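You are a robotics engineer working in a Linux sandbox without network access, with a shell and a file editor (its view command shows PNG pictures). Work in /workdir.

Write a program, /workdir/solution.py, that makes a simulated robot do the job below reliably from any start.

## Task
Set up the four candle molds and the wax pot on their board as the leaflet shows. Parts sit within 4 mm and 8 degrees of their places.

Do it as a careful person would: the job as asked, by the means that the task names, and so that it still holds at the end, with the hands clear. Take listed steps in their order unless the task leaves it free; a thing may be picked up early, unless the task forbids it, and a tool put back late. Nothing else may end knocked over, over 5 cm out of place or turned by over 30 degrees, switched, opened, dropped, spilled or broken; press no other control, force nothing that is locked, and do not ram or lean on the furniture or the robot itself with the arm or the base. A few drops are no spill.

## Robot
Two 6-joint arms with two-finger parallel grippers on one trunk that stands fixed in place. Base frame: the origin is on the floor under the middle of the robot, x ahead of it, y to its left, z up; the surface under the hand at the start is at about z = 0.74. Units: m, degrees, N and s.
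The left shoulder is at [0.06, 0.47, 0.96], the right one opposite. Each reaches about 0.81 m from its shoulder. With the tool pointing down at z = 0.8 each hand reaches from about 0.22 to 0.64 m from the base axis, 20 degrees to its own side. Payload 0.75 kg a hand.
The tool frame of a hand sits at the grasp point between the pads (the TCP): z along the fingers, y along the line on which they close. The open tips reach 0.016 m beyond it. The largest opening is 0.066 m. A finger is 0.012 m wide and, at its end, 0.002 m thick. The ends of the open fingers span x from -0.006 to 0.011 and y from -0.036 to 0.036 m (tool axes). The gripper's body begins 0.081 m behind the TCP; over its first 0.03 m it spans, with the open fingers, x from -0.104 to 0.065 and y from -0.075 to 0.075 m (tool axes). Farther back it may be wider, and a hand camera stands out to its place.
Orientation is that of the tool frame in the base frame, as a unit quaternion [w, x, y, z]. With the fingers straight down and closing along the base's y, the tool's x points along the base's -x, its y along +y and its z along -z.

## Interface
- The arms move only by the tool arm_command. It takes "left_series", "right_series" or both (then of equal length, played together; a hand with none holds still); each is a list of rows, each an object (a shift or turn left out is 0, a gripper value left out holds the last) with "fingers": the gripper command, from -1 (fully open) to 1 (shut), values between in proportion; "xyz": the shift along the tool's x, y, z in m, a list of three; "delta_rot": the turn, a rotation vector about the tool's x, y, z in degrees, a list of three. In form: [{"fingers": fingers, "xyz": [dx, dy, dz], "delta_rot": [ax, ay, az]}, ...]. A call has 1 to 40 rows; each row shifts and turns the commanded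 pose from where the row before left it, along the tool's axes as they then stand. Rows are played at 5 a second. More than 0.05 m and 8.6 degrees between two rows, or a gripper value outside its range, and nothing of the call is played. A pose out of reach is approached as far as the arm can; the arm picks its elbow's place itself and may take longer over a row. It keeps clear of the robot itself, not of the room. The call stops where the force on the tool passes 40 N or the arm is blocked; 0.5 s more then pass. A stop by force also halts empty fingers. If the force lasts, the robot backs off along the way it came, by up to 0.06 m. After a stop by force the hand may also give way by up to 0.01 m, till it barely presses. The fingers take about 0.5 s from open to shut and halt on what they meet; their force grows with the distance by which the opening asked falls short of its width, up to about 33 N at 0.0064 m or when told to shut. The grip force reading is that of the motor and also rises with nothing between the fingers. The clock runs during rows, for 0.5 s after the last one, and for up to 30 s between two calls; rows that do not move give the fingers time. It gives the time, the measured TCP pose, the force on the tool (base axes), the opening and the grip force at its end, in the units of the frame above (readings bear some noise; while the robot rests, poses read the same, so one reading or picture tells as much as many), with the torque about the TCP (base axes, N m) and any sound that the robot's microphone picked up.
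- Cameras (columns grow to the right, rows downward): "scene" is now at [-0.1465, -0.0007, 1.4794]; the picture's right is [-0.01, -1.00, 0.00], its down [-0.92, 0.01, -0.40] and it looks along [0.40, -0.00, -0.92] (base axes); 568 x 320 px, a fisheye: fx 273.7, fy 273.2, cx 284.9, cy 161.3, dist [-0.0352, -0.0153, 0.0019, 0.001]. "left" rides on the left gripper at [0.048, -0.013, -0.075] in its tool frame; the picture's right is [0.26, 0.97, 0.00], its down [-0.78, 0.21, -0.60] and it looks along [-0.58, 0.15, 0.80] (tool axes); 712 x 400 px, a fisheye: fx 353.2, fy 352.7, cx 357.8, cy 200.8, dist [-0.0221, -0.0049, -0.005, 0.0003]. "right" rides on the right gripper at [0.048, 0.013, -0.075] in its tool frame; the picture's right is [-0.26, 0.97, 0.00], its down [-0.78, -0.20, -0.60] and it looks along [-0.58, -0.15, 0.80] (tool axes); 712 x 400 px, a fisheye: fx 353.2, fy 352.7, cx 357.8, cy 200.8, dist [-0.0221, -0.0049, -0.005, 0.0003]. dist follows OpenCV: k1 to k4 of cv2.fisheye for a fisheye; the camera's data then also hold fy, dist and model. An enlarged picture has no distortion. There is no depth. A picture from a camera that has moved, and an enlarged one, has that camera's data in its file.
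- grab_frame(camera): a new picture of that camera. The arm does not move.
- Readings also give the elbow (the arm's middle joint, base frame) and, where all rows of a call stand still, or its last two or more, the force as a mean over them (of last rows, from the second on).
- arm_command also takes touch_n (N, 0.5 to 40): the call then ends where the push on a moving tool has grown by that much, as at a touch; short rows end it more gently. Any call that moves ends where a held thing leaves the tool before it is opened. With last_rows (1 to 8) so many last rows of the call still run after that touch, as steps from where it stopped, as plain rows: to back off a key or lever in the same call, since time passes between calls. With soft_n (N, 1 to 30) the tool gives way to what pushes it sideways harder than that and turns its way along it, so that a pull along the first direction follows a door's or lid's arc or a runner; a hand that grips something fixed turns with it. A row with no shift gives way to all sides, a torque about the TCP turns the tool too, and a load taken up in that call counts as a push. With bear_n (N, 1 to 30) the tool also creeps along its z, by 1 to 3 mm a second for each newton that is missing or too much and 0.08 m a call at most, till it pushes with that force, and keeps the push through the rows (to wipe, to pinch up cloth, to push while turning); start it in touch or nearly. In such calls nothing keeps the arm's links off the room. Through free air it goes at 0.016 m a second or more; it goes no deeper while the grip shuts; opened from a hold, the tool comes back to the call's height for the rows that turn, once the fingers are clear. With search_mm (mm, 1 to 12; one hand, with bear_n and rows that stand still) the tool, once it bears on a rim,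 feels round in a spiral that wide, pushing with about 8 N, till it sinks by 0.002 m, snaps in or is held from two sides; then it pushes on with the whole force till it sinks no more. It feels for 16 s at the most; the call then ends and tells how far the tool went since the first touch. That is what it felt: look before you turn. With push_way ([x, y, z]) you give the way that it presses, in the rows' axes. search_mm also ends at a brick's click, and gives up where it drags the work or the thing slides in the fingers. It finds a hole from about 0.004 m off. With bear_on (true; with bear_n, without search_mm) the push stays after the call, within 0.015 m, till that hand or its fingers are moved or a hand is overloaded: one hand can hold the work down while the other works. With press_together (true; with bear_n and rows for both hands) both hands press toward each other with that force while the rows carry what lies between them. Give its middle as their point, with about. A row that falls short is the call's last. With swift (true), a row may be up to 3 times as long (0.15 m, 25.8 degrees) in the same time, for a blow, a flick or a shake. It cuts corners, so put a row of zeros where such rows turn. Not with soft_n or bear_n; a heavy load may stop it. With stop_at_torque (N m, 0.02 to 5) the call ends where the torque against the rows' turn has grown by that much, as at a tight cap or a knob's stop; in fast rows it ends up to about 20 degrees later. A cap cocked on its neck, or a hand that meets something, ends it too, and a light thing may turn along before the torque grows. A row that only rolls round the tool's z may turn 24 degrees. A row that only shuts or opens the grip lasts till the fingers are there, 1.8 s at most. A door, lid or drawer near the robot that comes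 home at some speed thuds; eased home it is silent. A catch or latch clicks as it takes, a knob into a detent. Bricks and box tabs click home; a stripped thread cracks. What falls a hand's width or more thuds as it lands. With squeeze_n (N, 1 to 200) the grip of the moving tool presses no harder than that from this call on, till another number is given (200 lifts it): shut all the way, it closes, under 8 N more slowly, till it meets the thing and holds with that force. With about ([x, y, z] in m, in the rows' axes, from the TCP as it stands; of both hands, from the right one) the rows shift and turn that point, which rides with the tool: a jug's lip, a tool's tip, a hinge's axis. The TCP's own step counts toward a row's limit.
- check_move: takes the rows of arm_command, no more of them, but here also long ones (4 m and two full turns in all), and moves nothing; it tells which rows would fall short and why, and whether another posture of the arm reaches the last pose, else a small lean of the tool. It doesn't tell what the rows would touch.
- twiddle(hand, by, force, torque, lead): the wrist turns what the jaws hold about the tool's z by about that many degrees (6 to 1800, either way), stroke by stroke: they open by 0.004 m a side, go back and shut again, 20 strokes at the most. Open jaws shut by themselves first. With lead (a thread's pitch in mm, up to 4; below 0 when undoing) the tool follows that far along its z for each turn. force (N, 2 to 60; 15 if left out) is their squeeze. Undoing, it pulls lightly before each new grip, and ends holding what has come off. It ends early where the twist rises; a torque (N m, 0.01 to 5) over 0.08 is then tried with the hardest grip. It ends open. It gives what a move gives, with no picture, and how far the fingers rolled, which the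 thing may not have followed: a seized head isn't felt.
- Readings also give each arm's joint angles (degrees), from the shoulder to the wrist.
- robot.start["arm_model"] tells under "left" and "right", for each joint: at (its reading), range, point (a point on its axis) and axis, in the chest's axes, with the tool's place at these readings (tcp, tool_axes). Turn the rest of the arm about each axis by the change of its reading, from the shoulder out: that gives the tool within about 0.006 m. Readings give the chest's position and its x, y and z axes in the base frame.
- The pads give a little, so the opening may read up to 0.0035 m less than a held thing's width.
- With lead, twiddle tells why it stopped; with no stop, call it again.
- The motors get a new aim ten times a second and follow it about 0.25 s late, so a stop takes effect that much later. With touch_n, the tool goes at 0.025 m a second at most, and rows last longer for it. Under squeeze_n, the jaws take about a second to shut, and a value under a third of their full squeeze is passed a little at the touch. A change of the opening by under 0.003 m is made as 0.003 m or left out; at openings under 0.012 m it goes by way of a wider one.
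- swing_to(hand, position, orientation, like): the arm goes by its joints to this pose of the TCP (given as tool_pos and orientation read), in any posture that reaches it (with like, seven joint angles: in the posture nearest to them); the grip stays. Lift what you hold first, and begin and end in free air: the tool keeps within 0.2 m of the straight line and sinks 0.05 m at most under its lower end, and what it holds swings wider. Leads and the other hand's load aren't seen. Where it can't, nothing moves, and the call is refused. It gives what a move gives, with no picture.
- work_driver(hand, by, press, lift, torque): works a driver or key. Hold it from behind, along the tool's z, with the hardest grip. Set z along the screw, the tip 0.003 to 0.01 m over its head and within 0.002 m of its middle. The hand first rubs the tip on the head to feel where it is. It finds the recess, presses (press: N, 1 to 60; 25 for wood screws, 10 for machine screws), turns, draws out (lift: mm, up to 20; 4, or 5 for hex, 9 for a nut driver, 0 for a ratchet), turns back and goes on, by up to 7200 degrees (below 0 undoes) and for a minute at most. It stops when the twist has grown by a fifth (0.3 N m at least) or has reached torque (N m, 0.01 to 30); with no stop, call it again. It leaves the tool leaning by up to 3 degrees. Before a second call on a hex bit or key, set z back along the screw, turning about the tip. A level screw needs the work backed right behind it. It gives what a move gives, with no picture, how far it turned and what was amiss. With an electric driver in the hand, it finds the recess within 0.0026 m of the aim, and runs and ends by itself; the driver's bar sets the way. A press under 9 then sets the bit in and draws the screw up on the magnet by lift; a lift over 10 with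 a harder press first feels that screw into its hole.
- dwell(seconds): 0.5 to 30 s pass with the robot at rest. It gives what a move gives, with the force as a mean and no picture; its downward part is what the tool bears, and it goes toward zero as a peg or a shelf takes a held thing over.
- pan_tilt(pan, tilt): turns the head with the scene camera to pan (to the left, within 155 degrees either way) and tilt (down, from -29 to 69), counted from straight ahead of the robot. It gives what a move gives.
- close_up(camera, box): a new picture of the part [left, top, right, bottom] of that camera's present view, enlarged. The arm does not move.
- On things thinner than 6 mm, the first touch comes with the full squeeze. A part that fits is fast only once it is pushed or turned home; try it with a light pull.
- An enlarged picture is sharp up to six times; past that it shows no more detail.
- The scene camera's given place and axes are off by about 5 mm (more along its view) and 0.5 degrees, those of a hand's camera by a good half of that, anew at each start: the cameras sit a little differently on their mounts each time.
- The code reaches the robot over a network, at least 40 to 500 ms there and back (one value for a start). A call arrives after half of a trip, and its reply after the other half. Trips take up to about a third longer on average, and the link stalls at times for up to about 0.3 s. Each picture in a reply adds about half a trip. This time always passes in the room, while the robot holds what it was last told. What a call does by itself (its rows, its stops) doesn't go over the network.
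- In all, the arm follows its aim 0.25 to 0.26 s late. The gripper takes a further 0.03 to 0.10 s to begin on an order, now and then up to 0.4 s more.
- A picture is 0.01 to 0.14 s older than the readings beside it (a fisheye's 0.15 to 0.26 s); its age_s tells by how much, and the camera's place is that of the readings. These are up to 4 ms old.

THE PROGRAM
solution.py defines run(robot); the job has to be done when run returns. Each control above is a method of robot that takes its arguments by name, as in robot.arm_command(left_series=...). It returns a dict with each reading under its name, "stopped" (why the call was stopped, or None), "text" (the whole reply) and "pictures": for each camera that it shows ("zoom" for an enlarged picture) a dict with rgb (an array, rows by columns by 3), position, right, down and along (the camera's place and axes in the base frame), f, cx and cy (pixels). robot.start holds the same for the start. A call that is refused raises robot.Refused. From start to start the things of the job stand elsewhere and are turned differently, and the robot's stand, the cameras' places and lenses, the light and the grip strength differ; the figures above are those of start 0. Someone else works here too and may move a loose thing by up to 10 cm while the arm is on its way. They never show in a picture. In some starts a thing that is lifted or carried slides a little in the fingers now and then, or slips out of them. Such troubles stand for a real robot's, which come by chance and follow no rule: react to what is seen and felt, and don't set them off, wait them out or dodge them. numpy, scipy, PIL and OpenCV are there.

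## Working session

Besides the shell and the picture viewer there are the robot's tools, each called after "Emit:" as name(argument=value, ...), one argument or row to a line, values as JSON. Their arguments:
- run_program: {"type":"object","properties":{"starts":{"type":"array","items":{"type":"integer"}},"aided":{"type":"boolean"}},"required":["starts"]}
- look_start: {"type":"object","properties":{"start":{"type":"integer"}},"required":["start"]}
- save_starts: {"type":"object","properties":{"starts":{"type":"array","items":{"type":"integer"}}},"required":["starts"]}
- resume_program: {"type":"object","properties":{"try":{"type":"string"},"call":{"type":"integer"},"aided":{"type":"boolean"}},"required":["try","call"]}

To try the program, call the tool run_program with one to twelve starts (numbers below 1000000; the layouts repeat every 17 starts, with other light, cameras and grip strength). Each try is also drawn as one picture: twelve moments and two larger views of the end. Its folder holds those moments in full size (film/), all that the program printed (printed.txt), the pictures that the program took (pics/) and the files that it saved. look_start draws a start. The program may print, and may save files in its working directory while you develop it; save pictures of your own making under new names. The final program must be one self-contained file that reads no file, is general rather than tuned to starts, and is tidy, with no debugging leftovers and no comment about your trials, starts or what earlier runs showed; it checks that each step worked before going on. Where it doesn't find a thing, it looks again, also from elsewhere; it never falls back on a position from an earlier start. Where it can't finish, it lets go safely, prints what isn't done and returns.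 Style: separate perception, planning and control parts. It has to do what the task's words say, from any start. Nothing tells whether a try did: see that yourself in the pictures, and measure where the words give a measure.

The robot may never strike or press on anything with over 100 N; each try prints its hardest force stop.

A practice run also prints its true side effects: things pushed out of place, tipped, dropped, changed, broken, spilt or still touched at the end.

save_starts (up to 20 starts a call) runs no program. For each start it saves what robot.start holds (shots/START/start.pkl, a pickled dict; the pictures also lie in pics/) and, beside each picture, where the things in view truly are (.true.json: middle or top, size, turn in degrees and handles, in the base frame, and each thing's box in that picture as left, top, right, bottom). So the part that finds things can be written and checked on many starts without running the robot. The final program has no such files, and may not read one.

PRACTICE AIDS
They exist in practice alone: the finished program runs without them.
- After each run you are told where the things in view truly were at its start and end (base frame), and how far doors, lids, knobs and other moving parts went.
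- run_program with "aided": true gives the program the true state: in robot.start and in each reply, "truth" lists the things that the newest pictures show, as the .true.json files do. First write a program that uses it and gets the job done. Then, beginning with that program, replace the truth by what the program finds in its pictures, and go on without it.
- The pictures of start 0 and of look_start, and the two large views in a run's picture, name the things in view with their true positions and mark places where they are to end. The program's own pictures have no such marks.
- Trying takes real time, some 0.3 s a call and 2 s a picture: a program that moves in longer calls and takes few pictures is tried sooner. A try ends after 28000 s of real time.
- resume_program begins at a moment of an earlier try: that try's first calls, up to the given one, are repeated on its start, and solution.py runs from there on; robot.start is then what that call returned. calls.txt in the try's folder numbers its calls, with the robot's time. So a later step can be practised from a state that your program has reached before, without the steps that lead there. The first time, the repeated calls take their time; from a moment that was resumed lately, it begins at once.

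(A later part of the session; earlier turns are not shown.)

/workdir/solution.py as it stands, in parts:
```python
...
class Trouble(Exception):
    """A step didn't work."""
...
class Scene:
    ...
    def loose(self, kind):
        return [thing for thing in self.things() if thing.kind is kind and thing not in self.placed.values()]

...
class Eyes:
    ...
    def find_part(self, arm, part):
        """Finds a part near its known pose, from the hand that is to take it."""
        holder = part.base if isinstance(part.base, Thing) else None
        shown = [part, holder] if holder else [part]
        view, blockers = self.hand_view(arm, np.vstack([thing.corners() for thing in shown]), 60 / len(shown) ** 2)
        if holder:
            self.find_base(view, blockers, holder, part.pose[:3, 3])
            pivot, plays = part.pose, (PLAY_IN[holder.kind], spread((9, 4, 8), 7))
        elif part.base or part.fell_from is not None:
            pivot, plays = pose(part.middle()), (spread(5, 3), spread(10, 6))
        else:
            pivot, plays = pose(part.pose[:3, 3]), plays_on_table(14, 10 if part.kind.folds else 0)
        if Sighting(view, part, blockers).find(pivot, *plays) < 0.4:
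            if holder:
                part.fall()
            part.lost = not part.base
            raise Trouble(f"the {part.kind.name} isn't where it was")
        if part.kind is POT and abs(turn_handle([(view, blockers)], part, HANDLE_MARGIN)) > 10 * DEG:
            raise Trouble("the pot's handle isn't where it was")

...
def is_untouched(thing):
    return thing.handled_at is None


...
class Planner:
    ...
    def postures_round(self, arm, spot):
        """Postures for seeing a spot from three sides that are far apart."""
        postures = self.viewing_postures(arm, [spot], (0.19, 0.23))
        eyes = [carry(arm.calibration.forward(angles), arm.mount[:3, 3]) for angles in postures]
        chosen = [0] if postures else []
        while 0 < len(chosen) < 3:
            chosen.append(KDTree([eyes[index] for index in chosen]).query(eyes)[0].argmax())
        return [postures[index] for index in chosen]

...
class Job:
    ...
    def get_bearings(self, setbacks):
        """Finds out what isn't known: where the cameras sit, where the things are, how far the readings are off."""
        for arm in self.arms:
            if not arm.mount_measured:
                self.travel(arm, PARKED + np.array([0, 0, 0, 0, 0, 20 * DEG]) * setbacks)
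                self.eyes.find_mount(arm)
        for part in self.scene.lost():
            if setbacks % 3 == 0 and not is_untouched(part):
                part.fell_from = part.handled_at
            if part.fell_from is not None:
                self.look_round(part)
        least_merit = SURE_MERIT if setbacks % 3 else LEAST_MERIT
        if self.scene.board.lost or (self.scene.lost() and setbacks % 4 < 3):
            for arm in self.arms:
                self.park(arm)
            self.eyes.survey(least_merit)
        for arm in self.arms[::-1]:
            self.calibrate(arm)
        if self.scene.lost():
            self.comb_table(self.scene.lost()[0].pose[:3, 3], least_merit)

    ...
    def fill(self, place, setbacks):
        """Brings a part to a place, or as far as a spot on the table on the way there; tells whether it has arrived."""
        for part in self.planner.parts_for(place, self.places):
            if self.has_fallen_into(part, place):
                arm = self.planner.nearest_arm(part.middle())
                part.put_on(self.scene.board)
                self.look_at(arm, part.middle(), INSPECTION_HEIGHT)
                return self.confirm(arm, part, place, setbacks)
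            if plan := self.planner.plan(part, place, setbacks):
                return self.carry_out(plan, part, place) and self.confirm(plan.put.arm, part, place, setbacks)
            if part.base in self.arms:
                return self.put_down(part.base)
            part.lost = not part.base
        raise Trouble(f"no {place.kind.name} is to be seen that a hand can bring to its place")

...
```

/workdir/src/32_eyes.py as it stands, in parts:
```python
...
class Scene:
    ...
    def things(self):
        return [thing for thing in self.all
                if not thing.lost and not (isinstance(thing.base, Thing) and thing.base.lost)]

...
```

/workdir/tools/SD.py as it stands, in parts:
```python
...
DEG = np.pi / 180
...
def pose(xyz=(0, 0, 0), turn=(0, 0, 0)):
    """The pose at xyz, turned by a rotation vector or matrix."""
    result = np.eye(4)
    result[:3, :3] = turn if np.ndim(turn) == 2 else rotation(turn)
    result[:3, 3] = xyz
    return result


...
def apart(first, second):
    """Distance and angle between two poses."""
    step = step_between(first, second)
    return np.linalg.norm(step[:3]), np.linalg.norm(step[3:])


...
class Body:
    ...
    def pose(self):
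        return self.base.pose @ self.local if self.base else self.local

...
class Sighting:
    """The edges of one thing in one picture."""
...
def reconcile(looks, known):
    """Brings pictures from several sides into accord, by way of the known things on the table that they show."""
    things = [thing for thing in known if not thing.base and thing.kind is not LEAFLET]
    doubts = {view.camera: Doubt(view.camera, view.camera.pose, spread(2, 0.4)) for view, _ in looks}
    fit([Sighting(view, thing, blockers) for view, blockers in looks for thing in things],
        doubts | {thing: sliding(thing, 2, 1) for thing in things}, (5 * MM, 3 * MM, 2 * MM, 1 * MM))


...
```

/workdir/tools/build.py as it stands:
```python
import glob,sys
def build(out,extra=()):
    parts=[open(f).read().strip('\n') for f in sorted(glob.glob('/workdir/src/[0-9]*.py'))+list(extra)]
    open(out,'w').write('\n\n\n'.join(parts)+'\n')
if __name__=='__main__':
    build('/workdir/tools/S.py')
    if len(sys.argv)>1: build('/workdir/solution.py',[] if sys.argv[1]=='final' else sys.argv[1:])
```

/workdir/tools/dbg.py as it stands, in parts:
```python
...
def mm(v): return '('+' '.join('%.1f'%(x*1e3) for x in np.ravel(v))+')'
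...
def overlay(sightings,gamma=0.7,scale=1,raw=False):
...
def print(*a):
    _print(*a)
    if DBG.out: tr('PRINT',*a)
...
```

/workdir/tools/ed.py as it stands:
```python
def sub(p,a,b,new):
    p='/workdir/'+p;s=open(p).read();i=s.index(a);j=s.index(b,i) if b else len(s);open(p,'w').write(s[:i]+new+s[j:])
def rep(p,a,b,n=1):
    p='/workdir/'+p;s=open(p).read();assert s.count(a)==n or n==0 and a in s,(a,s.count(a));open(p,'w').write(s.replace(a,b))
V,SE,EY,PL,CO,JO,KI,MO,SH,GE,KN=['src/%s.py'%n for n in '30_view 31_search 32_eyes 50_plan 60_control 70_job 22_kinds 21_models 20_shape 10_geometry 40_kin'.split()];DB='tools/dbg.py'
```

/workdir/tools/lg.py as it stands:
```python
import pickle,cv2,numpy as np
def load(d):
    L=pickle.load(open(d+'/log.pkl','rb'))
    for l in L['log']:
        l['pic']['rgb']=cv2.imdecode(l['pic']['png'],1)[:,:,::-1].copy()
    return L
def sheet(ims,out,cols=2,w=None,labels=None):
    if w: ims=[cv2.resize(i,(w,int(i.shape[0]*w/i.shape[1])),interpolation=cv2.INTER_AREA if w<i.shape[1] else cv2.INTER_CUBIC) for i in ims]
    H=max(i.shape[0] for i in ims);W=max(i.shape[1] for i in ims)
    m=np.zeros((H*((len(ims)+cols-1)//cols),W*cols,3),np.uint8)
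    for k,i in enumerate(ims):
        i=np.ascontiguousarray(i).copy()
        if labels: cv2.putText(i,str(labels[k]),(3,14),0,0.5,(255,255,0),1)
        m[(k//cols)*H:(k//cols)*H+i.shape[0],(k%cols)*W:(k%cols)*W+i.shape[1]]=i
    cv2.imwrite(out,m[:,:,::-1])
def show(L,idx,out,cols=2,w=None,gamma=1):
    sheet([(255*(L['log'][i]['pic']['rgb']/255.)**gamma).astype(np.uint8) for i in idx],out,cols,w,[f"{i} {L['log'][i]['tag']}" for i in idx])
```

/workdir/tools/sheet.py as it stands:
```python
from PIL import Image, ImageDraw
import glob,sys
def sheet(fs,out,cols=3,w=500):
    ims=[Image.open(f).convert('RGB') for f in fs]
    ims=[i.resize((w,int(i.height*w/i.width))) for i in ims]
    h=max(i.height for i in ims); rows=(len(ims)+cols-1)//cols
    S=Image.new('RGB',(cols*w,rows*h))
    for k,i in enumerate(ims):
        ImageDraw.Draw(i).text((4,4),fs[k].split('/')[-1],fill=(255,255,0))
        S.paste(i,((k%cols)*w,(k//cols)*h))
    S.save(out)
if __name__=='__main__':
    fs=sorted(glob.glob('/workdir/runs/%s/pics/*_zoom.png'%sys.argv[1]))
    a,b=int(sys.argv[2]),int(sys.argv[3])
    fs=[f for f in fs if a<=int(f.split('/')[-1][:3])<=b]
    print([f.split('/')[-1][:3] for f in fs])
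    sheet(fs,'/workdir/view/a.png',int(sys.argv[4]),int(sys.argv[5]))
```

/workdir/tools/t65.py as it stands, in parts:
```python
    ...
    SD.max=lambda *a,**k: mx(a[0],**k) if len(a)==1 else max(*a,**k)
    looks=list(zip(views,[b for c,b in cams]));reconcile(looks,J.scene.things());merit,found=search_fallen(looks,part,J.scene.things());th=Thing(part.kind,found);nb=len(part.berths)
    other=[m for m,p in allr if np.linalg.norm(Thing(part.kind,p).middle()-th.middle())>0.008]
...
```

```bash
cd /workdir/tools; export OMP_NUM_THREADS=1 OPENBLAS_NUM_THREADS=1; python3 - <<'E'
from ed import *
s=open('t65.py').read()
s=s.replace("reconcile(looks,J.scene.things());","c0=[v.camera.pose for v in views];os.environ.get('NOREC') or reconcile(looks,J.scene.things());print([mm(v.camera.pose[:3,3]-c[:3,3])+'%.1f'%(apart(v.camera.pose,c)[1]/DEG) for v,c in zip(views,c0)]);")
s+="""    cv2.imwrite('/workdir/view/f%d%s.png'%(n,os.environ.get('NOREC','')),cv2.resize(np.hstack([overlay([Sighting(v,t,b) for t in [th]+[x for x in J.scene.things() if not x.base]]) for v,b in looks])[:,:,::-1],None,fx=0.8,fy=0.8))
"""
open('t65.py','w').write(s)
E
(NOREC=1 python3 t65.py 032_start34 88 519 > /tmp/a.txt 2>&1 &); sleep 3; python3 t65.py 032_start34 88 519; sleep 3; cat /tmp/a.txt; python3 -c "
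import cv2,numpy as np
cv2.imwrite('/workdir/view/a.png',np.vstack([cv2.imread('/workdir/view/f%s.png'%n) for n in ('88','519')]))"
```

```text
['(-0.5 -0.5 0.7)0.2', '(-0.5 0.2 0.5)0.1', '(-0.9 -0.6 -0.3)0.2']
032_start34 88 wide panel 0.63 2nd 0.46 berths [0.04, 0.29] lean 90 ERR (-0.3 -0.5 0.5) yaw 24.9 tilt 90.0/90 52s
['(-0.4 -0.3 0.7)0.2', '(-0.1 -0.2 0.3)0.2', '(-0.6 0.6 1.2)0.1']
032_start34 519 long wick pin 0.47 2nd 0.42 berths [0.0, 0.27] lean 89  20s
['(0.0 0.0 0.0)0.0', '(0.0 0.0 0.0)0.0', '(0.0 0.0 0.0)0.0']
032_start34 88 wide panel 0.62 2nd 0.46 berths [0.24, 0.28] lean 90 ERR (-0.4 -0.4 0.9) yaw -18.8 tilt 89.7/90 56s
['(0.0 0.0 0.0)0.0', '(0.0 0.0 0.0)0.0', '(0.0 0.0 0.0)0.0']
032_start34 519 long wick pin 0.47 2nd 0.42 berths [0.0, 0.26] lean 90  20s
```

View /workdir/view/a.png

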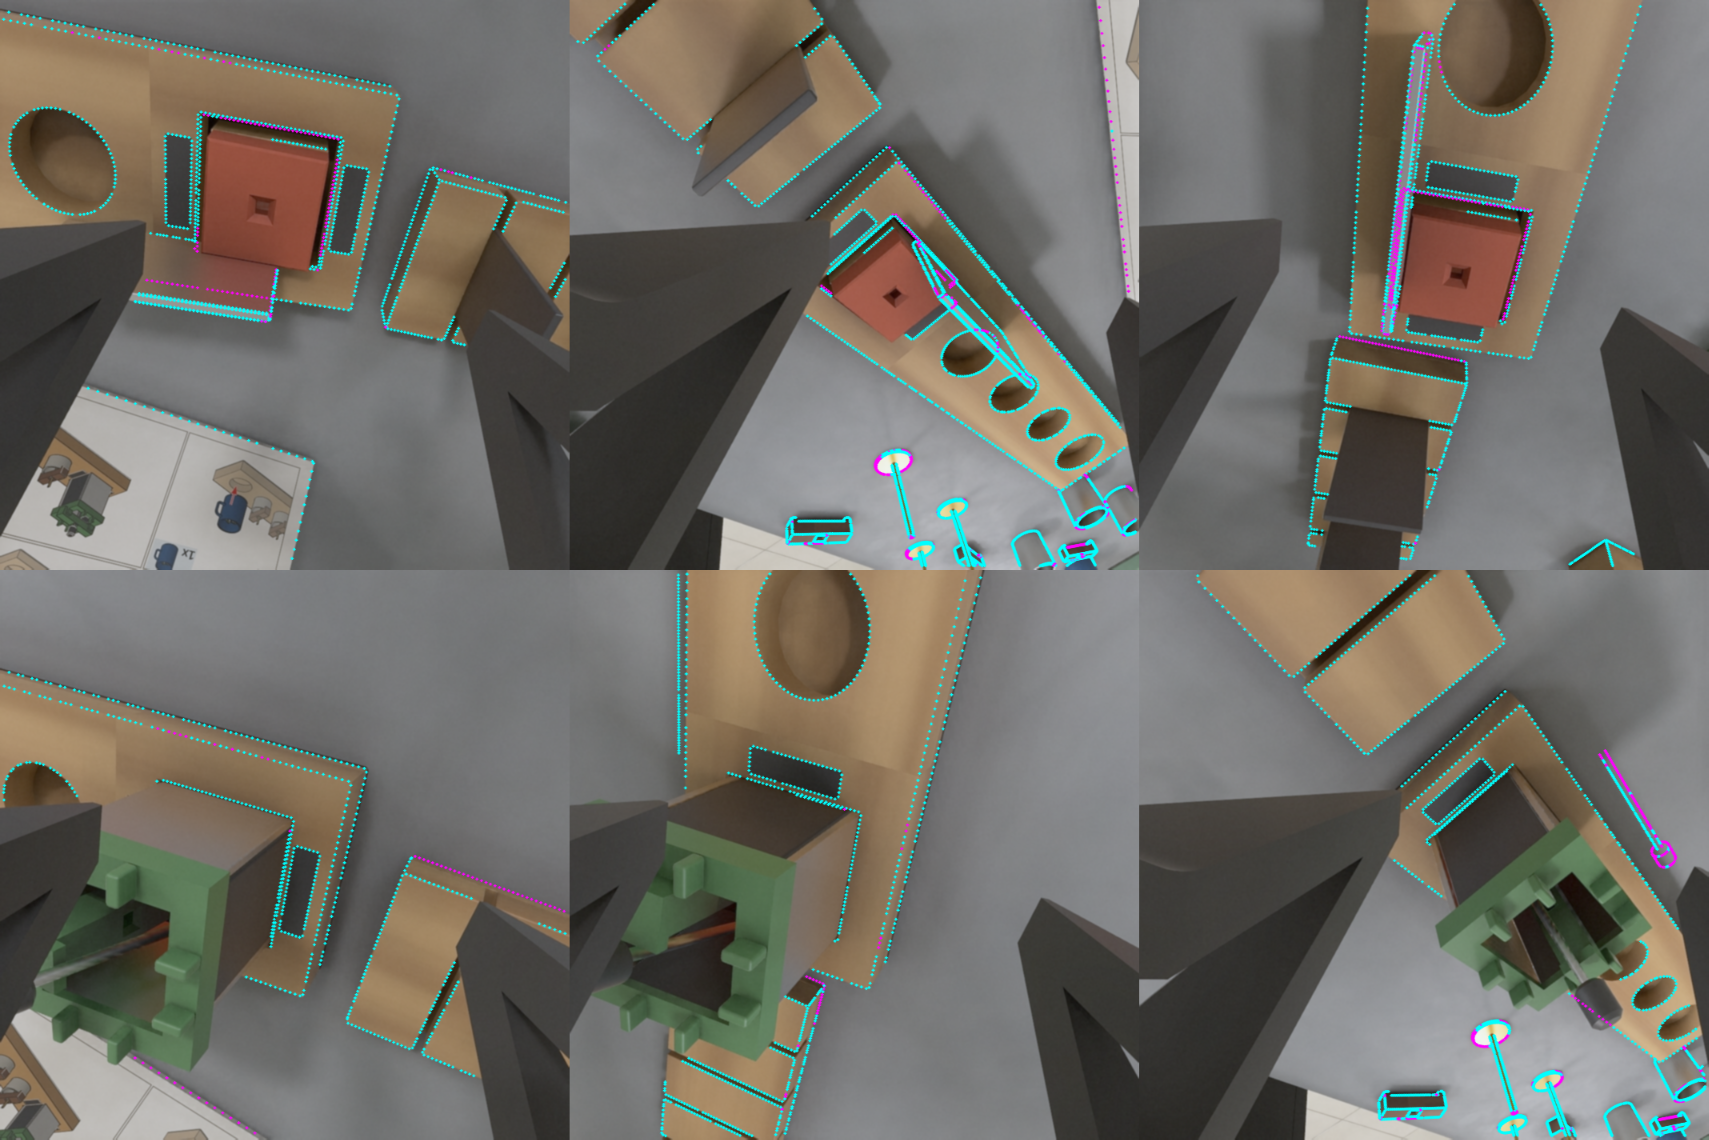

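```bash
cd /workdir/tools; export OMP_NUM_THREADS=1 OPENBLAS_NUM_THREADS=1; python3 - <<'E'
from ed import *
rep(JO,'''            part.lost = not part.base
        raise Trouble(f"no {place''','''        for part in self.scene.loose(place.kind):
            part.lost = not part.base
        raise Trouble(f"no {place''')
rep(JO,'''        """Finds out what isn't known: where the cameras sit, where the things are, how far the readings are off."""
''','''        """Finds out what isn't known: where the cameras sit, where the things are, how far the readings are off.

        From setback to setback it changes where it looks first and how sure a find has to be, so that a mistaken find
        doesn't keep coming up.
        """
''')
rep(PL,'''        """Postures for seeing a spot from three sides that are far apart."""''','''        """Postures for seeing a spot from three sides that are far apart, other ones after each setback."""''')
rep(PL,"chosen = [0] if postures else []","chosen = [len(arm.mishaps) ** 2 % len(postures)] if postures else []")
E
python3 build.py final; awk 'length>120' ../solution.py; python3 -m pyflakes ../solution.py 2>&1 | head; diff ../src_bak_1800/31_search.py ../src/31_search.py; cat dryall.py | head -60
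```

```text
python3.13: No module named pyflakes
11a12
>     Where it was last handled is kept apart from its pose, which may come from a mistaken find.
16c17
<         self.kind, self.lost, self.handled, self.fell_from = kind, lost, False, None
---
>         self.kind, self.lost, self.handled_at, self.fell_from = kind, lost, None, None
21c22
<         self.lost, self.fell_from = True, self.pose
---
>         self.lost, self.handled_at, self.fell_from = True, self.pose, self.pose
92,93c93,97
< def search(views, kind, count, known, area=WHOLE_TABLE, tips=(0,)):
<     """Up to count things of a kind that rest on the table apart from the known ones, each with its merit."""
---
> def search(views, kind, count, known, handled_at=None):
>     """Up to count things of a kind that rest on the table apart from the known ones, each with its merit.
> 
>     They may lie over only near where one was handled.
>     """
95c99,100
<     for view, tip in itertools.product(views, tips):
---
>     for view, tip in itertools.product(views, (0,) if handled_at is None else kind.tips):
>         area = handled_at[:2, 3] + [[-0.2], [0.2]] if tip else WHOLE_TABLE
147a153,166
> def reconcile(looks, known):
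>     """Brings pictures from several sides into accord, by way of the known things on the table that they show."""
>     things = [thing for thing in known if not thing.base and thing.kind is not LEAFLET]
>     doubts = {view.camera: Doubt(view.camera, view.camera.pose, spread(2, 0.4)) for view, _ in looks}
>     fit([Sighting(view, thing, blockers) for view, blockers in looks for thing in things],
>         doubts | {thing: sliding(thing, 2, 1) for thing in things}, (5 * MM, 3 * MM, 2 * MM, 1 * MM))
> 
> 
> def broadside(view, shape, poses):
>     """How much a match counts at each of the poses: less where the thing is seen edge-on and any one line matches."""
>     sight = unit(((view.camera.pose[:3, 3] - poses[:, :3, 3])[:, None] @ poses[:, :3, :3])[:, 0] - shape.middle)
>     return np.minimum(1, 0.4 + 2.2 * np.abs(sight) @ (shape.size.min() / shape.size))
> 
> 
150a170
>     unexplained = [view.without(blockers) for view, blockers in looks]
155c175,176
<         return view.agreement(*edges, poses, shape.colour, 0.7 * stride * view.focal / np.linalg.norm(eye - centre))
---
>         blur = 0.7 * stride * view.focal / np.linalg.norm(eye - centre)
>         return view.agreement(*edges, poses, shape.colour, blur) * broadside(view, shape, poses)
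160c181
<         each = np.array([agreement(view, poses) for view, _ in looks]) - 0.4 * distances
---
>         each = np.array([agreement(view, poses) for view in unexplained]) - 0.4 * distances
171c192
<             merits.append(sighting.merit(expected))
---
>             merits.append(sighting.merit(expected) * max(expected, *broadside(sighting.view, shape, found[None])))
186c207,208
<     finds = [refined(guess, spread(8, 12)) for guess in guesses]
---
>     finds = sorted((refined(guess, spread(8, 12)) for guess in guesses), key=lambda find: -find[0])
>     finds += [refined(guess, spread(16, 8)) for _, guess in finds[:4]]
import dry,pickle,sys,glob
from ba import load
NEW=(1,2,10,13,14,15,16)
for st in map(int,sys.argv[2:]):
    if st in NEW:
        start,pics=pickle.load(open('../runs/030_start%d/dry.pkl'%st,'rb'))
    else:
        L=load('../runs/013_start%d'%st);start,pics=L['start'],[l['pic'] for l in L['log'][:4]]
    J=dry.dry(start,pics,st,int(sys.argv[1]));print('  lost',[t.kind.name for t in J.scene.lost()],flush=True)
```

```bash
cd /workdir/tools; export OMP_NUM_THREADS=1 OPENBLAS_NUM_THREADS=1; cp ../solution.py final_1900.py; timeout 500 python3 dryall.py 0 15 2>&1 | tail -25; python3 build.py final; cmp ../solution.py final_1900.py
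```

```text
         ~~~~~^^
  File "/workdir/tools/S.py", line 2059, in run
    task()
    ~~~~^^
  File "/workdir/tools/S.py", line 2068, in work
    self.next_step()
    ~~~~~~~~~~~~~~^^
  File "/workdir/tools/S.py", line 2079, in next_step
    self.get_bearings(setbacks)
    ~~~~~~~~~~~~~~~~~^^^^^^^^^^
  File "/workdir/tools/S.py", line 2141, in get_bearings
    self.eyes.survey(least_merit)
    ~~~~~~~~~~~~~~~~^^^^^^^^^^^^^
  File "/workdir/tools/S.py", line 1198, in survey
    views = [self.view("scene", self.head, np.array(list(itertools.product((0.24, 0.78), ys, (0.74, 0.8)))), 0)
             ~~~~~~~~~^^^^^^^^^^^^^^^^^^^^^^^^^^^^^^^^^^^^^^^^^^^^^^^^^^^^^^^^^^^^^^^^^^^^^^^^^^^^^^^^^^^^^^^^^
  File "/workdir/tools/S.py", line 1183, in view
    return View(self.link.call("close_up", camera=name, box=box)["pictures"]["zoom"], camera, lens.gains)
                ~~~~~~~~~~~~~~^^^^^^^^^^^^^^^^^^^^^^^^^^^^^^^^^^
  File "/workdir/tools/S.py", line 1890, in call
    reply = getattr(self.robot, name)(**arguments)
  File "/workdir/tools/dry.py", line 30, in close_up
    def close_up(s,camera,box): return {'pictures':{'zoom':s.pics.pop(0)}}
                                                           ~~~~~~~~~~^^^
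IndexError: pop from empty list
```

```bash
cd /workdir/tools; export OMP_NUM_THREADS=1 OPENBLAS_NUM_THREADS=1; cat dry.py; timeout 500 python3 dryall.py 0 15 2>&1 | grep -v '^ *File\|^    ' | head -40
```

```text
from ba import *
import sys,time,pickle,os
class Fake:
    Refused=RuntimeError
    def __init__(s,start,pics):
        s.start=start;s.pics=pics;s.ch={h:Chain(start,h) for h in('left','right')}
        s.q={h:s.ch[h].solve(tool_pose(start,h)) for h in s.ch};s.aim={};s.t=0;s.w={h:0.066 for h in s.ch};s.n=0;s.held=0
    def rep(s):
        r={'stopped':None,'text':''};s.n+=1
        for h in s.ch:
            T=s.ch[h].forward(s.q[h]);x,y,z,w=Rotation.from_matrix(T[:3,:3]).as_quat()
            r[h+'_tool_pos']=T[:3,3];r[h+'_orientation']=[w,x,y,z];r[h+'_width']=s.w[h];r[h+'_wrist_force']=[0,0,0]
        return r
    def go(s,h):
        u=s.ch[h].solve(s.aim[h]);assert np.isfinite(u).all(),'aim out of reach'
        g=s.ch[h].weight_torques(s.q[h]);b=Arm.FRICTION+Arm.LOADED_FRICTION*abs(g);c=u+Arm.SOFTNESS*g
        s.q[h]=np.clip(s.q[h],c-b,c+b)
    def swing_to(s,hand,position,orientation,like):
        w,x,y,z=orientation;s.aim[hand]=pose(position,Rotation.from_quat([x,y,z,w]).as_matrix());s.go(hand);return s.rep()
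    def arm_command(s,**k):
        for n,rows in k.items():
            h=n[:-7];s.t+=0.8+0.2*len(rows)
            for r in rows:
                if 'fingers' in r: s.w[h]=0.033*(1-r['fingers']) or s.held
                if 'xyz' in r: s.aim[h]=nudged(s.aim[h],np.r_[r['xyz'],np.array(r['delta_rot'])*DEG]);s.go(h)
        return s.rep()
    def dwell(s,**k): return s.rep()
    def pan_tilt(s,**k): return s.rep()
    def grab_frame(s,camera): return {'pictures':{'scene':s.pics.pop(0)}}
    def close_up(s,camera,box): return {'pictures':{'zoom':s.pics.pop(0)}}
def desc(st):
    T=st.tool();q=st.arm.calibration.solve(T)/DEG
    g=st.grip.tool;c=carry(g,FINGER_TIP)*1e3
    return '%s ln%2.0f l%2.0f e%3.0f c%4.1f'%(st.arm.side[0],np.arccos(-T[2,2])/DEG,q[1],q[2],st.cost)+' cant%.0f'%(lean_of(st.where)/DEG)*int(lean_of(st.where)>0.02)
def qd(st): return '%s ln%.0f q%s'%(st.arm.side[0],np.arccos(-st.tool()[2,2])/DEG,(st.arm.calibration.solve(st.tool())/DEG).round().astype(int).tolist())
def gd(g): return 'w%.0f z%.0f t%.0f'%(g.width*1e3,carry(g.tool,FINGER_TIP)[2]*1e3,np.arccos(-g.tool[2,2])/DEG)
def dry(start,pics,name,verbose):
    f=Fake(start,pics);J=Job(f)
    J.eyes.find_mount=lambda a:setattr(a,'mount_measured',True)
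    def cal(arm): arm.calibration.learn(arm.angles(),arm.pose,np.eye(6)*1e-9);return True
    J.eyes.calibrate=cal;J.eyes.find_part=lambda *a:None;J.eyes.check_load=lambda *a:None;J.eyes.watch=lambda *x:None;J.eyes.find_seated=lambda a,p:setattr(p,'local',p.berths[J.scene.board]) or 1
    co=J.close_on
    def close_on(arm,grip,part): f.held=grip.width;co(arm,grip,part)
    J.close_on=close_on;pl=J.planner.plan
    def plan(part,place,n):
        t=time.time();p=pl(part,place,n)
        if not p:
            print('  no plan',part.kind.name,part.pose[:3,3],yaw_of(part.pose)/DEG,J.scene.seat(place)[:3,3],yaw_of(J.scene.seat(place))/DEG)
            kind=part.kind;cloud=J.scene.cloud(without=part)
            for arm in J.arms:
                for s in (Stances(arm,kind,kind.grips,part.pose,LIFT,cloud),Stances(arm,kind,kind.grips,J.scene.seat(place),max(place.gates)+HOVER,cloud,0,kind.cants)):
                    print('     ',arm.side,np.isfinite(s.bounds).sum(),len(s.all()),[(qd(x),gd(x.grip),round(x.cost,1)) for x in s.all()[:2]])
            return
        g=p.put.grip
        if verbose or p.meetings or not p.arrives or p.take.cost+p.put.cost+g.cost>9:
            print('  %-14s'%part.kind.name,desc(p.take),'|',desc(p.put),'w%.0f g%.1f'%(g.width*1e3,g.cost),'AIR'+''.join('\n        %s %s -> %s %s'%(qd(a),gd(a.grip),qd(b),gd(b.grip)) for a,b in p.meetings) if p.meetings else '' if p.arrives else 'TABLE',"%.1fs"%(time.time()-t))
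        return p
    J.planner.plan=plan;t=time.time();print(name)
    J.eyes.find_load=lambda *a:True
    import S;S.print=lambda m:m.startswith('Placed') or print('  >',m)
    try: J.run()
    except Trouble as e: print('  TROUBLE',e)
    print('  calls',f.n,'time',round(f.t),'cpu',round(time.time()-t))
    return J
if __name__=='__main__':
  for st in map(int,sys.argv[2:]):
    L=load('../runs/013_start%d'%st);dry(L['start'],[l['pic'] for l in L['log'][:4]],st,int(sys.argv[1]))
15
  bridge         l ln45 l69 e 43 c 5.4 | l ln45 l37 e 84 c 9.5 w16 g0.0  6.9s
  votive mold    r ln15 l51 e 63 c 0.4 | r ln15 l60 e 43 c 0.4 w45 g0.0 TABLE 0.2s
  votive mold    r ln15 l56 e 52 c 0.4 | r ln15 l60 e 43 c 0.4 w45 g0.0 TABLE 1.2s
  wick bar       r ln 5 l62 e 44 c 0.1 | r ln 5 l55 e 57 c 0.0 w16 g0.0 TABLE 4.8s
  wick bar       l ln35 l68 e 38 c 3.9 | l ln35 l44 e 76 c 7.4 w16 g0.0  0.1s
  no plan wick bar [ 0.641 -0.055  0.74 ] 132.16051604548184 [0.543 0.175 0.794] 0.06847916403496411
  > Setback: no wick bar is to be seen that a hand can bring to its place.
Traceback (most recent call last):
IndexError: pop from empty list
```

```bash
cd /workdir/tools; export OMP_NUM_THREADS=1 OPENBLAS_NUM_THREADS=1; python3 - <<'E'
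from ed import *
rep(JO,'''        for part in self.scene.loose(place.kind):
            part.lost = not part.base
''','''        for part in self.scene.loose(place.kind):
            part.lost = not part.base and (setbacks > 2 or not is_untouched(part))
''')
rep(JO,'''        """Brings a part to a place, or as far as a spot on the table on the way there; tells whether it has arrived."""
''','''        """Brings a part to a place, or as far as a spot on the table on the way there; tells whether it has arrived.

        A part that no hand can bring there may be a mistaken find, and is then looked for again.
        """
''')
E
(timeout 500 python3 dryall.py 0 28 16 > /tmp/a.txt 2>&1 &) ; sleep 2; timeout 500 python3 dryall.py 0 15 2>&1 | grep -v '^ *File\|^    ' | head -40; sleep 20; cat /tmp/a.txt; python3 build.py final; cp ../solution.py final_1900.py;  awk 'length>120' ../solution.py
```

```text
15
  bridge         l ln45 l69 e 43 c 5.4 | l ln45 l37 e 84 c 9.5 w16 g0.0  6.9s
  votive mold    r ln15 l51 e 63 c 0.4 | r ln15 l60 e 43 c 0.4 w45 g0.0 TABLE 0.2s
  votive mold    r ln15 l56 e 52 c 0.4 | r ln15 l60 e 43 c 0.4 w45 g0.0 TABLE 1.0s
  wick bar       r ln 5 l62 e 44 c 0.1 | r ln 5 l55 e 57 c 0.0 w16 g0.0 TABLE 4.7s
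  wick bar       l ln35 l68 e 38 c 3.9 | l ln35 l44 e 76 c 7.4 w16 g0.0  0.2s
  no plan wick bar [ 0.641 -0.055  0.74 ] 132.16051604548184 [0.543 0.175 0.794] 0.06847916403496411
  > Setback: no wick bar is to be seen that a hand can bring to its place.
Traceback (most recent call last):
IndexError: pop from empty list
```

```bash
cd /workdir/tools; export OMP_NUM_THREADS=1 OPENBLAS_NUM_THREADS=1; head -5 ba.py; grep -n "part.lost = not" S.py ../solution.py; cat build.py; cat /tmp/a.txt
```

```text
from S import *
import S
from lg import *
np.set_printoptions(precision=3,suppress=True,linewidth=200)
def draw(view,sightings,gamma=0.7,scale=1):
S.py:1316:            part.lost = not part.base
S.py:2215:            part.lost = not part.base and (setbacks > 2 or not is_untouched(part))
../solution.py:1316:            part.lost = not part.base
../solution.py:2215:            part.lost = not part.base and (setbacks > 2 or not is_untouched(part))
import glob,sys
def build(out,extra=()):
    parts=[open(f).read().strip('\n') for f in sorted(glob.glob('/workdir/src/[0-9]*.py'))+list(extra)]
    open(out,'w').write('\n\n\n'.join(parts)+'\n')
if __name__=='__main__':
    build('/workdir/tools/S.py')
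    if len(sys.argv)>1: build('/workdir/solution.py',[] if sys.argv[1]=='final' else sys.argv[1:])
```

```bash
cd /workdir/tools; export OMP_NUM_THREADS=1 OPENBLAS_NUM_THREADS=1; pkill -f dryall.py; (timeout 500 python3 dryall.py 0 16 > /tmp/a.txt 2>&1 &) ; timeout 500 python3 dryall.py 0 15 2>&1 | grep -v '^ *File\|^    ' | head -40; sleep 5; cat /tmp/a.txt
```

```text
15
  bridge         l ln45 l69 e 43 c 5.4 | l ln45 l37 e 84 c 9.5 w16 g0.0  7.6s
  votive mold    r ln15 l51 e 63 c 0.4 | r ln15 l60 e 43 c 0.4 w45 g0.0 TABLE 0.2s
  votive mold    r ln15 l56 e 52 c 0.4 | r ln15 l60 e 43 c 0.4 w45 g0.0 TABLE 1.2s
  wick bar       r ln 5 l62 e 44 c 0.1 | r ln 5 l55 e 57 c 0.0 w16 g0.0 TABLE 5.0s
  wick bar       l ln35 l68 e 38 c 3.9 | l ln35 l44 e 76 c 7.4 w16 g0.0  0.1s
  no plan wick bar [ 0.641 -0.055  0.74 ] 132.16051604548184 [0.543 0.175 0.794] 0.06847916403496411
  > Setback: no wick bar is to be seen that a hand can bring to its place.
  no plan wick bar [ 0.641 -0.055  0.74 ] 132.16051604548184 [0.543 0.175 0.794] 0.06847916403496411
  > Setback: no wick bar is to be seen that a hand can bring to its place.
  wick bar       r ln40 l66 e 45 c14.4 | r ln40 l65 e 47 c 3.0 w58 g14.0 TABLE 9.7s
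  > All parts are in place.
  calls 365 time 1067 cpu 106
  lost []
16
  > All parts are in place.
  calls 302 time 830 cpu 44
  lost []
```

Emit:
run_program(
  starts=[212,213,214,215,216],
)

```text
start 212: the program ran to its end; ended at 1383 s after 565 calls; force stops 0; side effects: none; picture: runs/049_start212/film.png
truly, at the start (base frame, m): mold board middle [0.49, 0.05, 0.757], turned -90.0 degrees; floor seal middle [0.347, 0.145, 0.748], turned -109.0 degrees; side panel middle [0.475, 0.457, 0.794], turned 23.0 degrees; side panel middle [0.491, 0.418, 0.794], turned 23.0 degrees; side panel middle [0.508, 0.379, 0.794], turned 23.0 degrees; side panel middle [0.524, 0.341, 0.794], turned 23.0 degrees; clamp collar middle [0.351, 0.249, 0.752], turned -127.0 degrees; long bridge middle [0.381, 0.355, 0.749], turned -109.0 degrees; long wick pin middle [0.377, 0.468, 0.801], turned -121.0 degrees; votive mold middle [0.411, -0.313, 0.765], turned -160.0 degrees; short wick pin middle [0.37, 0.016, 0.78], turned -51.0 degrees; wick bar middle [0.353, -0.176, 0.749], turned -4.0 degrees; votive mold middle [0.455, -0.402, 0.765], turned -123.0 degrees; short wick pin middle [0.599, 0.237, 0.78], turned -38.0 degrees; wick bar middle [0.442, -0.229, 0.749], turned -109.0 degrees; votive mold middle [0.509, -0.241, 0.765], turned 85.0 degrees
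truly, at the end (base frame, m): mold board middle [0.49, 0.05, 0.757], turned -90.0 degrees; floor seal middle [0.491, 0.2, 0.776], turned -90.0 degrees; side panel middle [0.463, 0.2, 0.798], turned -90.0 degrees; side panel middle [0.491, 0.227, 0.798], turned 0.0 degrees; side panel middle [0.518, 0.2, 0.798], turned -90.0 degrees; side panel middle [0.49, 0.173, 0.798], turned 0.0 degrees; clamp collar middle [0.49, 0.2, 0.85], turned -90.0 degrees; long bridge middle [0.49, 0.2, 0.857], turned -90.0 degrees; long wick pin middle [0.489, 0.2, 0.831], turned -180.0 degrees; votive mold middle [0.489, 0.045, 0.773], turned -42.0 degrees; short wick pin middle [0.489, 0.045, 0.792], turned -52.0 degrees; wick bar middle [0.49, 0.046, 0.803], turned 180.0 degrees; votive mold middle [0.49, -0.024, 0.773], turned 13.0 degrees; short wick pin middle [0.49, 0.111, 0.792], turned 7.0 degrees; wick bar middle [0.49, -0.024, 0.803], turned 0.0 degrees; votive mold middle [0.489, 0.111, 0.773], turned -140.0 degrees
Placed a floor seal.
Placed a wide panel.
Placed a wide panel.
Placed a narrow panel.
Placed a narrow panel.
Placed a collar.
Placed a bridge.
Placed a long wick pin.
Placed a votive mold.
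Placed a votive mold.
Placed a votive mold.
Placed a short wick pin.
Placed a short wick pin.
Placed a short wick pin.
Placed a wick bar.
Placed a wick bar.
Placed a wick bar.
Placed a wax pot.
All parts are in place.

start 213: the program ran to its end; ended at 1358 s after 564 calls; force stops 0; side effects: none; picture: runs/049_start213/film.png
truly, at the start (base frame, m): mold board middle [0.44, -0.05, 0.757], turned -90.0 degrees; floor seal middle [0.305, 0.043, 0.748], turned -55.0 degrees; side panel middle [0.476, 0.326, 0.794], turned 30.0 degrees; side panel middle [0.497, 0.29, 0.794], turned 30.0 degrees; side panel middle [0.518, 0.253, 0.794], turned 30.0 degrees; side panel middle [0.539, 0.217, 0.794], turned 30.0 degrees; clamp collar middle [0.331, 0.135, 0.752], turned -100.0 degrees; long bridge middle [0.318, 0.229, 0.749], turned 20.0 degrees; long wick pin middle [0.378, 0.318, 0.801], turned -73.0 degrees; votive mold middle [0.348, -0.125, 0.765], turned -177.0 degrees; short wick pin middle [0.55, 0.092, 0.78], turned 138.0 degrees; wick bar middle [0.419, -0.337, 0.749], turned 109.0 degrees; votive mold middle [0.515, -0.37, 0.765], turned 36.0 degrees; short wick pin middle [0.284, -0.194, 0.78], turned -27.0 degrees; wick bar middle [0.584, -0.254, 0.749], turned -24.0 degrees; votive mold middle [0.32, -0.306, 0.765], turned -81.0 degrees
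truly, at the end (base frame, m): mold board middle [0.44, -0.05, 0.757], turned -90.0 degrees; floor seal middle [0.44, 0.1, 0.776], turned -180.0 degrees; side panel middle [0.413, 0.1, 0.798], turned -90.0 degrees; side panel middle [0.467, 0.1, 0.798], turned -90.0 degrees; side panel middle [0.44, 0.073, 0.798], turned 0.0 degrees; clamp collar middle [0.44, 0.1, 0.85], turned -90.0 degrees; long bridge middle [0.44, 0.1, 0.857], turned -90.0 degrees; long wick pin middle [0.44, 0.1, 0.831], turned -105.0 degrees; votive mold middle [0.441, 0.012, 0.773], turned -73.0 degrees; short wick pin middle [0.44, 0.011, 0.792], turned -175.0 degrees; wick bar middle [0.439, -0.057, 0.803], turned 0.0 degrees; votive mold middle [0.439, -0.125, 0.773], turned 6.0 degrees; short wick pin middle [0.439, -0.057, 0.792], turned 154.0 degrees; wick bar middle [0.44, 0.012, 0.803], turned 0.0 degrees; votive mold middle [0.439, -0.056, 0.773], turned 9.0 degrees; short wick pin middle [0.44, -0.125, 0.792], turned 27.0 degrees
Placed a floor seal.
Placed a wide panel.
Placed a wide panel.
Placed a narrow panel.
Placed a narrow panel.
Placed a collar.
Placed a bridge.
Placed a long wick pin.
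Placed a votive mold.
Placed a votive mold.
Placed a votive mold.
Placed a short wick pin.
Placed a short wick pin.
Placed a short wick pin.
Placed a wick bar.
Placed a wick bar.
Placed a wick bar.
Placed a wax pot.
All parts are in place.

start 214: the program ran to its end; ended at 1028 s after 492 calls; force stops 0; side effects: none; picture: runs/049_start214/film.png
truly, at the start (base frame, m): mold board middle [0.445, 0.056, 0.757], turned -92.0 degrees; floor seal middle [0.315, 0.058, 0.748], turned -88.0 degrees; side panel middle [0.456, 0.464, 0.794], turned -20.0 degrees; side panel middle [0.441, 0.424, 0.794], turned -20.0 degrees; side panel middle [0.427, 0.385, 0.794], turned -20.0 degrees; side panel middle [0.412, 0.345, 0.794], turned -20.0 degrees; clamp collar middle [0.301, 0.246, 0.752], turned 171.0 degrees; long bridge middle [0.298, 0.344, 0.749], turned 178.0 degrees; long wick pin middle [0.289, 0.445, 0.801], turned -76.0 degrees; votive mold middle [0.443, -0.222, 0.765], turned 11.0 degrees; short wick pin middle [0.33, -0.027, 0.78], turned 97.0 degrees; wick bar middle [0.342, 0.152, 0.749], turned 60.0 degrees; votive mold middle [0.322, -0.258, 0.765], turned -22.0 degrees; short wick pin middle [0.564, -0.106, 0.78], turned -137.0 degrees; wick bar middle [0.558, -0.311, 0.749], turned 108.0 degrees; votive mold middle [0.444, -0.362, 0.765], turned -156.0 degrees
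truly, at the end (base frame, m): mold board middle [0.445, 0.056, 0.757], turned -92.0 degrees; floor seal middle [0.452, 0.206, 0.776], turned 178.0 degrees; side panel middle [0.425, 0.207, 0.798], turned -92.0 degrees; side panel middle [0.453, 0.233, 0.798], turned -2.0 degrees; side panel middle [0.479, 0.205, 0.798], turned -93.0 degrees; side panel middle [0.451, 0.18, 0.798], turned -2.0 degrees; clamp collar middle [0.452, 0.206, 0.85], turned 178.0 degrees; long bridge middle [0.451, 0.207, 0.857], turned -92.0 degrees; long wick pin middle [0.451, 0.207, 0.831], turned -122.0 degrees; votive mold middle [0.448, 0.119, 0.773], turned 145.0 degrees; short wick pin middle [0.448, 0.119, 0.792], turned 109.0 degrees; wick bar middle [0.448, 0.119, 0.803], turned 177.0 degrees; votive mold middle [0.445, 0.051, 0.773], turned 96.0 degrees; short wick pin middle [0.443, -0.017, 0.792], turned -107.0 degrees; wick bar middle [0.443, -0.018, 0.803], turned -3.0 degrees; votive mold middle [0.442, -0.018, 0.773], turned 142.0 degrees
Placed a floor seal.
Placed a wide panel.
Placed a wide panel.
Placed a narrow panel.
Placed a narrow panel.
Placed a collar.
Placed a bridge.
Placed a long wick pin.
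Placed a votive mold.
Placed a votive mold.
Placed a votive mold.
Placed a short wick pin.
Placed a short wick pin.
Placed a short wick pin.
Placed a wick bar.
Placed a wick bar.
Placed a wick bar.
Placed a wax pot.
All parts are in place.

start 215: the program ran to its end; ended at 2107 s after 814 calls; force stops 0; side effects: none; picture: runs/049_start215/film.png
truly, at the start (base frame, m): mold board middle [0.563, 0.012, 0.757], turned 107.0 degrees; floor seal middle [0.384, 0.04, 0.748], turned 12.0 degrees; side panel middle [0.458, 0.445, 0.794], turned 5.0 degrees; side panel middle [0.462, 0.403, 0.794], turned 5.0 degrees; side panel middle [0.465, 0.361, 0.794], turned 5.0 degrees; side panel middle [0.469, 0.319, 0.794], turned 5.0 degrees; clamp collar middle [0.388, 0.14, 0.752], turned -110.0 degrees; long bridge middle [0.344, 0.356, 0.749], turned 74.0 degrees; long wick pin middle [0.364, 0.44, 0.801], turned -80.0 degrees; votive mold middle [0.314, -0.124, 0.765], turned -14.0 degrees; short wick pin middle [0.305, -0.057, 0.78], turned -54.0 degrees; wick bar middle [0.516, -0.27, 0.749], turned -113.0 degrees; votive mold middle [0.538, -0.455, 0.765], turned -2.0 degrees; short wick pin middle [0.412, -0.116, 0.78], turned -70.0 degrees; wick bar middle [0.58, -0.403, 0.749], turned -7.0 degrees; votive mold middle [0.329, -0.435, 0.765], turned -14.0 degrees
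truly, at the end (base frame, m): mold board middle [0.562, 0.012, 0.757], turned 107.0 degrees; floor seal middle [0.606, -0.131, 0.776], turned -73.0 degrees; side panel middle [0.632, -0.124, 0.798], turned 107.0 degrees; side panel middle [0.598, -0.105, 0.798], turned 17.0 degrees; side panel middle [0.58, -0.14, 0.798], turned 107.0 degrees; side panel middle [0.614, -0.158, 0.798], turned -163.0 degrees; clamp collar middle [0.606, -0.132, 0.85], turned -163.0 degrees; long bridge middle [0.606, -0.131, 0.857], turned 107.0 degrees; long wick pin middle [0.606, -0.132, 0.831], turned -29.0 degrees; votive mold middle [0.542, 0.082, 0.773], turned 17.0 degrees; short wick pin middle [0.542, 0.082, 0.792], turned -37.0 degrees; wick bar middle [0.542, 0.083, 0.803], turned -163.0 degrees; votive mold middle [0.579, -0.047, 0.773], turned -119.0 degrees; short wick pin middle [0.561, 0.017, 0.792], turned -38.0 degrees; wick bar middle [0.578, -0.048, 0.803], turned 17.0 degrees; votive mold middle [0.561, 0.018, 0.773], turned -179.0 degrees
Placed a floor seal.
Placed a wide panel.
Placed a wide panel.
Placed a narrow panel.
Placed a narrow panel.
Placed a collar.
Placed a bridge.
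Placed a long wick pin.
Placed a votive mold.
Placed a votive mold.
Placed a votive mold.
Placed a short wick pin.
Placed a short wick pin.
Placed a short wick pin.
Placed a wick bar.
Placed a wick bar.
Placed a wick bar.
Placed a wax pot.
All parts are in place.

start 216: the program ran to its end; ended at 1256 s after 579 calls; force stops 0; side effects: none; picture: runs/049_start216/film.png
truly, at the start (base frame, m): mold board middle [0.537, -0.051, 0.757], turned -89.0 degrees; floor seal middle [0.413, -0.011, 0.748], turned -11.0 degrees; side panel middle [0.536, 0.396, 0.794], turned 2.0 degrees; side panel middle [0.538, 0.354, 0.794], turned 2.0 degrees; side panel middle [0.539, 0.312, 0.794], turned 2.0 degrees; side panel middle [0.541, 0.27, 0.794], turned 2.0 degrees; clamp collar middle [0.417, 0.084, 0.752], turned 99.0 degrees; long bridge middle [0.417, 0.191, 0.749], turned -49.0 degrees; long wick pin middle [0.416, 0.294, 0.801], turned -74.0 degrees; votive mold middle [0.399, -0.518, 0.765], turned -77.0 degrees; short wick pin middle [0.432, -0.196, 0.78], turned -37.0 degrees; wick bar middle [0.349, -0.316, 0.749], turned -111.0 degrees; votive mold middle [0.415, -0.284, 0.765], turned 19.0 degrees; short wick pin middle [0.429, -0.079, 0.78], turned -42.0 degrees; wick bar middle [0.575, -0.523, 0.749], turned 98.0 degrees; votive mold middle [0.571, -0.386, 0.765], turned 160.0 degrees
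truly, at the end (base frame, m): mold board middle [0.537, -0.051, 0.757], turned -89.0 degrees; floor seal middle [0.548, 0.1, 0.793], turned 92.0 degrees; side panel middle [0.506, 0.099, 0.798], turned -89.0 degrees; side panel middle [0.533, 0.127, 0.798], turned 1.0 degrees; side panel middle [0.561, 0.1, 0.798], turned 91.0 degrees; side panel middle [0.534, 0.072, 0.798], turned 1.0 degrees; clamp collar middle [0.534, 0.1, 0.85], turned 92.0 degrees; long bridge middle [0.534, 0.099, 0.857], turned -88.0 degrees; long wick pin middle [0.534, 0.098, 0.831], turned 136.0 degrees; votive mold middle [0.538, -0.125, 0.773], turned 89.0 degrees; short wick pin middle [0.537, -0.057, 0.792], turned 70.0 degrees; wick bar middle [0.536, -0.057, 0.803], turned 1.0 degrees; votive mold middle [0.536, 0.011, 0.773], turned 124.0 degrees; short wick pin middle [0.536, 0.011, 0.792], turned -9.0 degrees; wick bar middle [0.538, -0.126, 0.803], turned -179.0 degrees; votive mold middle [0.537, -0.057, 0.773], turned -61.0 degrees
Placed a floor seal.
Placed a wide panel.
Placed a wide panel.
Placed a narrow panel.
Placed a narrow panel.
Placed a collar.
Placed a bridge.
Placed a long wick pin.
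Placed a votive mold.
Placed a votive mold.
Placed a votive mold.
Placed a short wick pin.
Placed a short wick pin.
Placed a short wick pin.
Placed a wick bar.
Placed a wick bar.
Placed a wick bar.
Placed a wax pot.
All parts are in place.
```

```bash
cd /workdir; ls runs/049_start216/pics | grep zoom.png | head -48 | tr '\n' ' '; python3 tools/sheet.py 049_start216 48 260 6 330
```

```text
004_zoom.png 008_zoom.png 011_zoom.png 012_zoom.png 013_zoom.png 016_zoom.png 020_zoom.png 023_zoom.png 025_zoom.png 028_zoom.png 033_zoom.png 037_zoom.png 040_zoom.png 042_zoom.png 046_zoom.png 051_zoom.png 060_zoom.png 064_zoom.png 067_zoom.png 072_zoom.png 076_zoom.png 081_zoom.png 085_zoom.png 088_zoom.png 103_zoom.png 120_zoom.png 122_zoom.png 129_zoom.png 132_zoom.png 136_zoom.png 145_zoom.png 154_zoom.png 157_zoom.png 165_zoom.png 168_zoom.png 172_zoom.png 183_zoom.png 187_zoom.png 202_zoom.png 205_zoom.png 210_zoom.png 212_zoom.png 215_zoom.png 223_zoom.png 225_zoom.png 233_zoom.png 238_zoom.png 246_zoom.png ['051', '060', '064', '067', '072', '076', '081', '085', '088', '103', '120', '122', '129', '132', '136', '145', '154', '157', '165', '168', '172', '183', '187', '202', '205', '210', '212', '215', '223', '225', '233', '238', '246', '249', '256', '259']
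```

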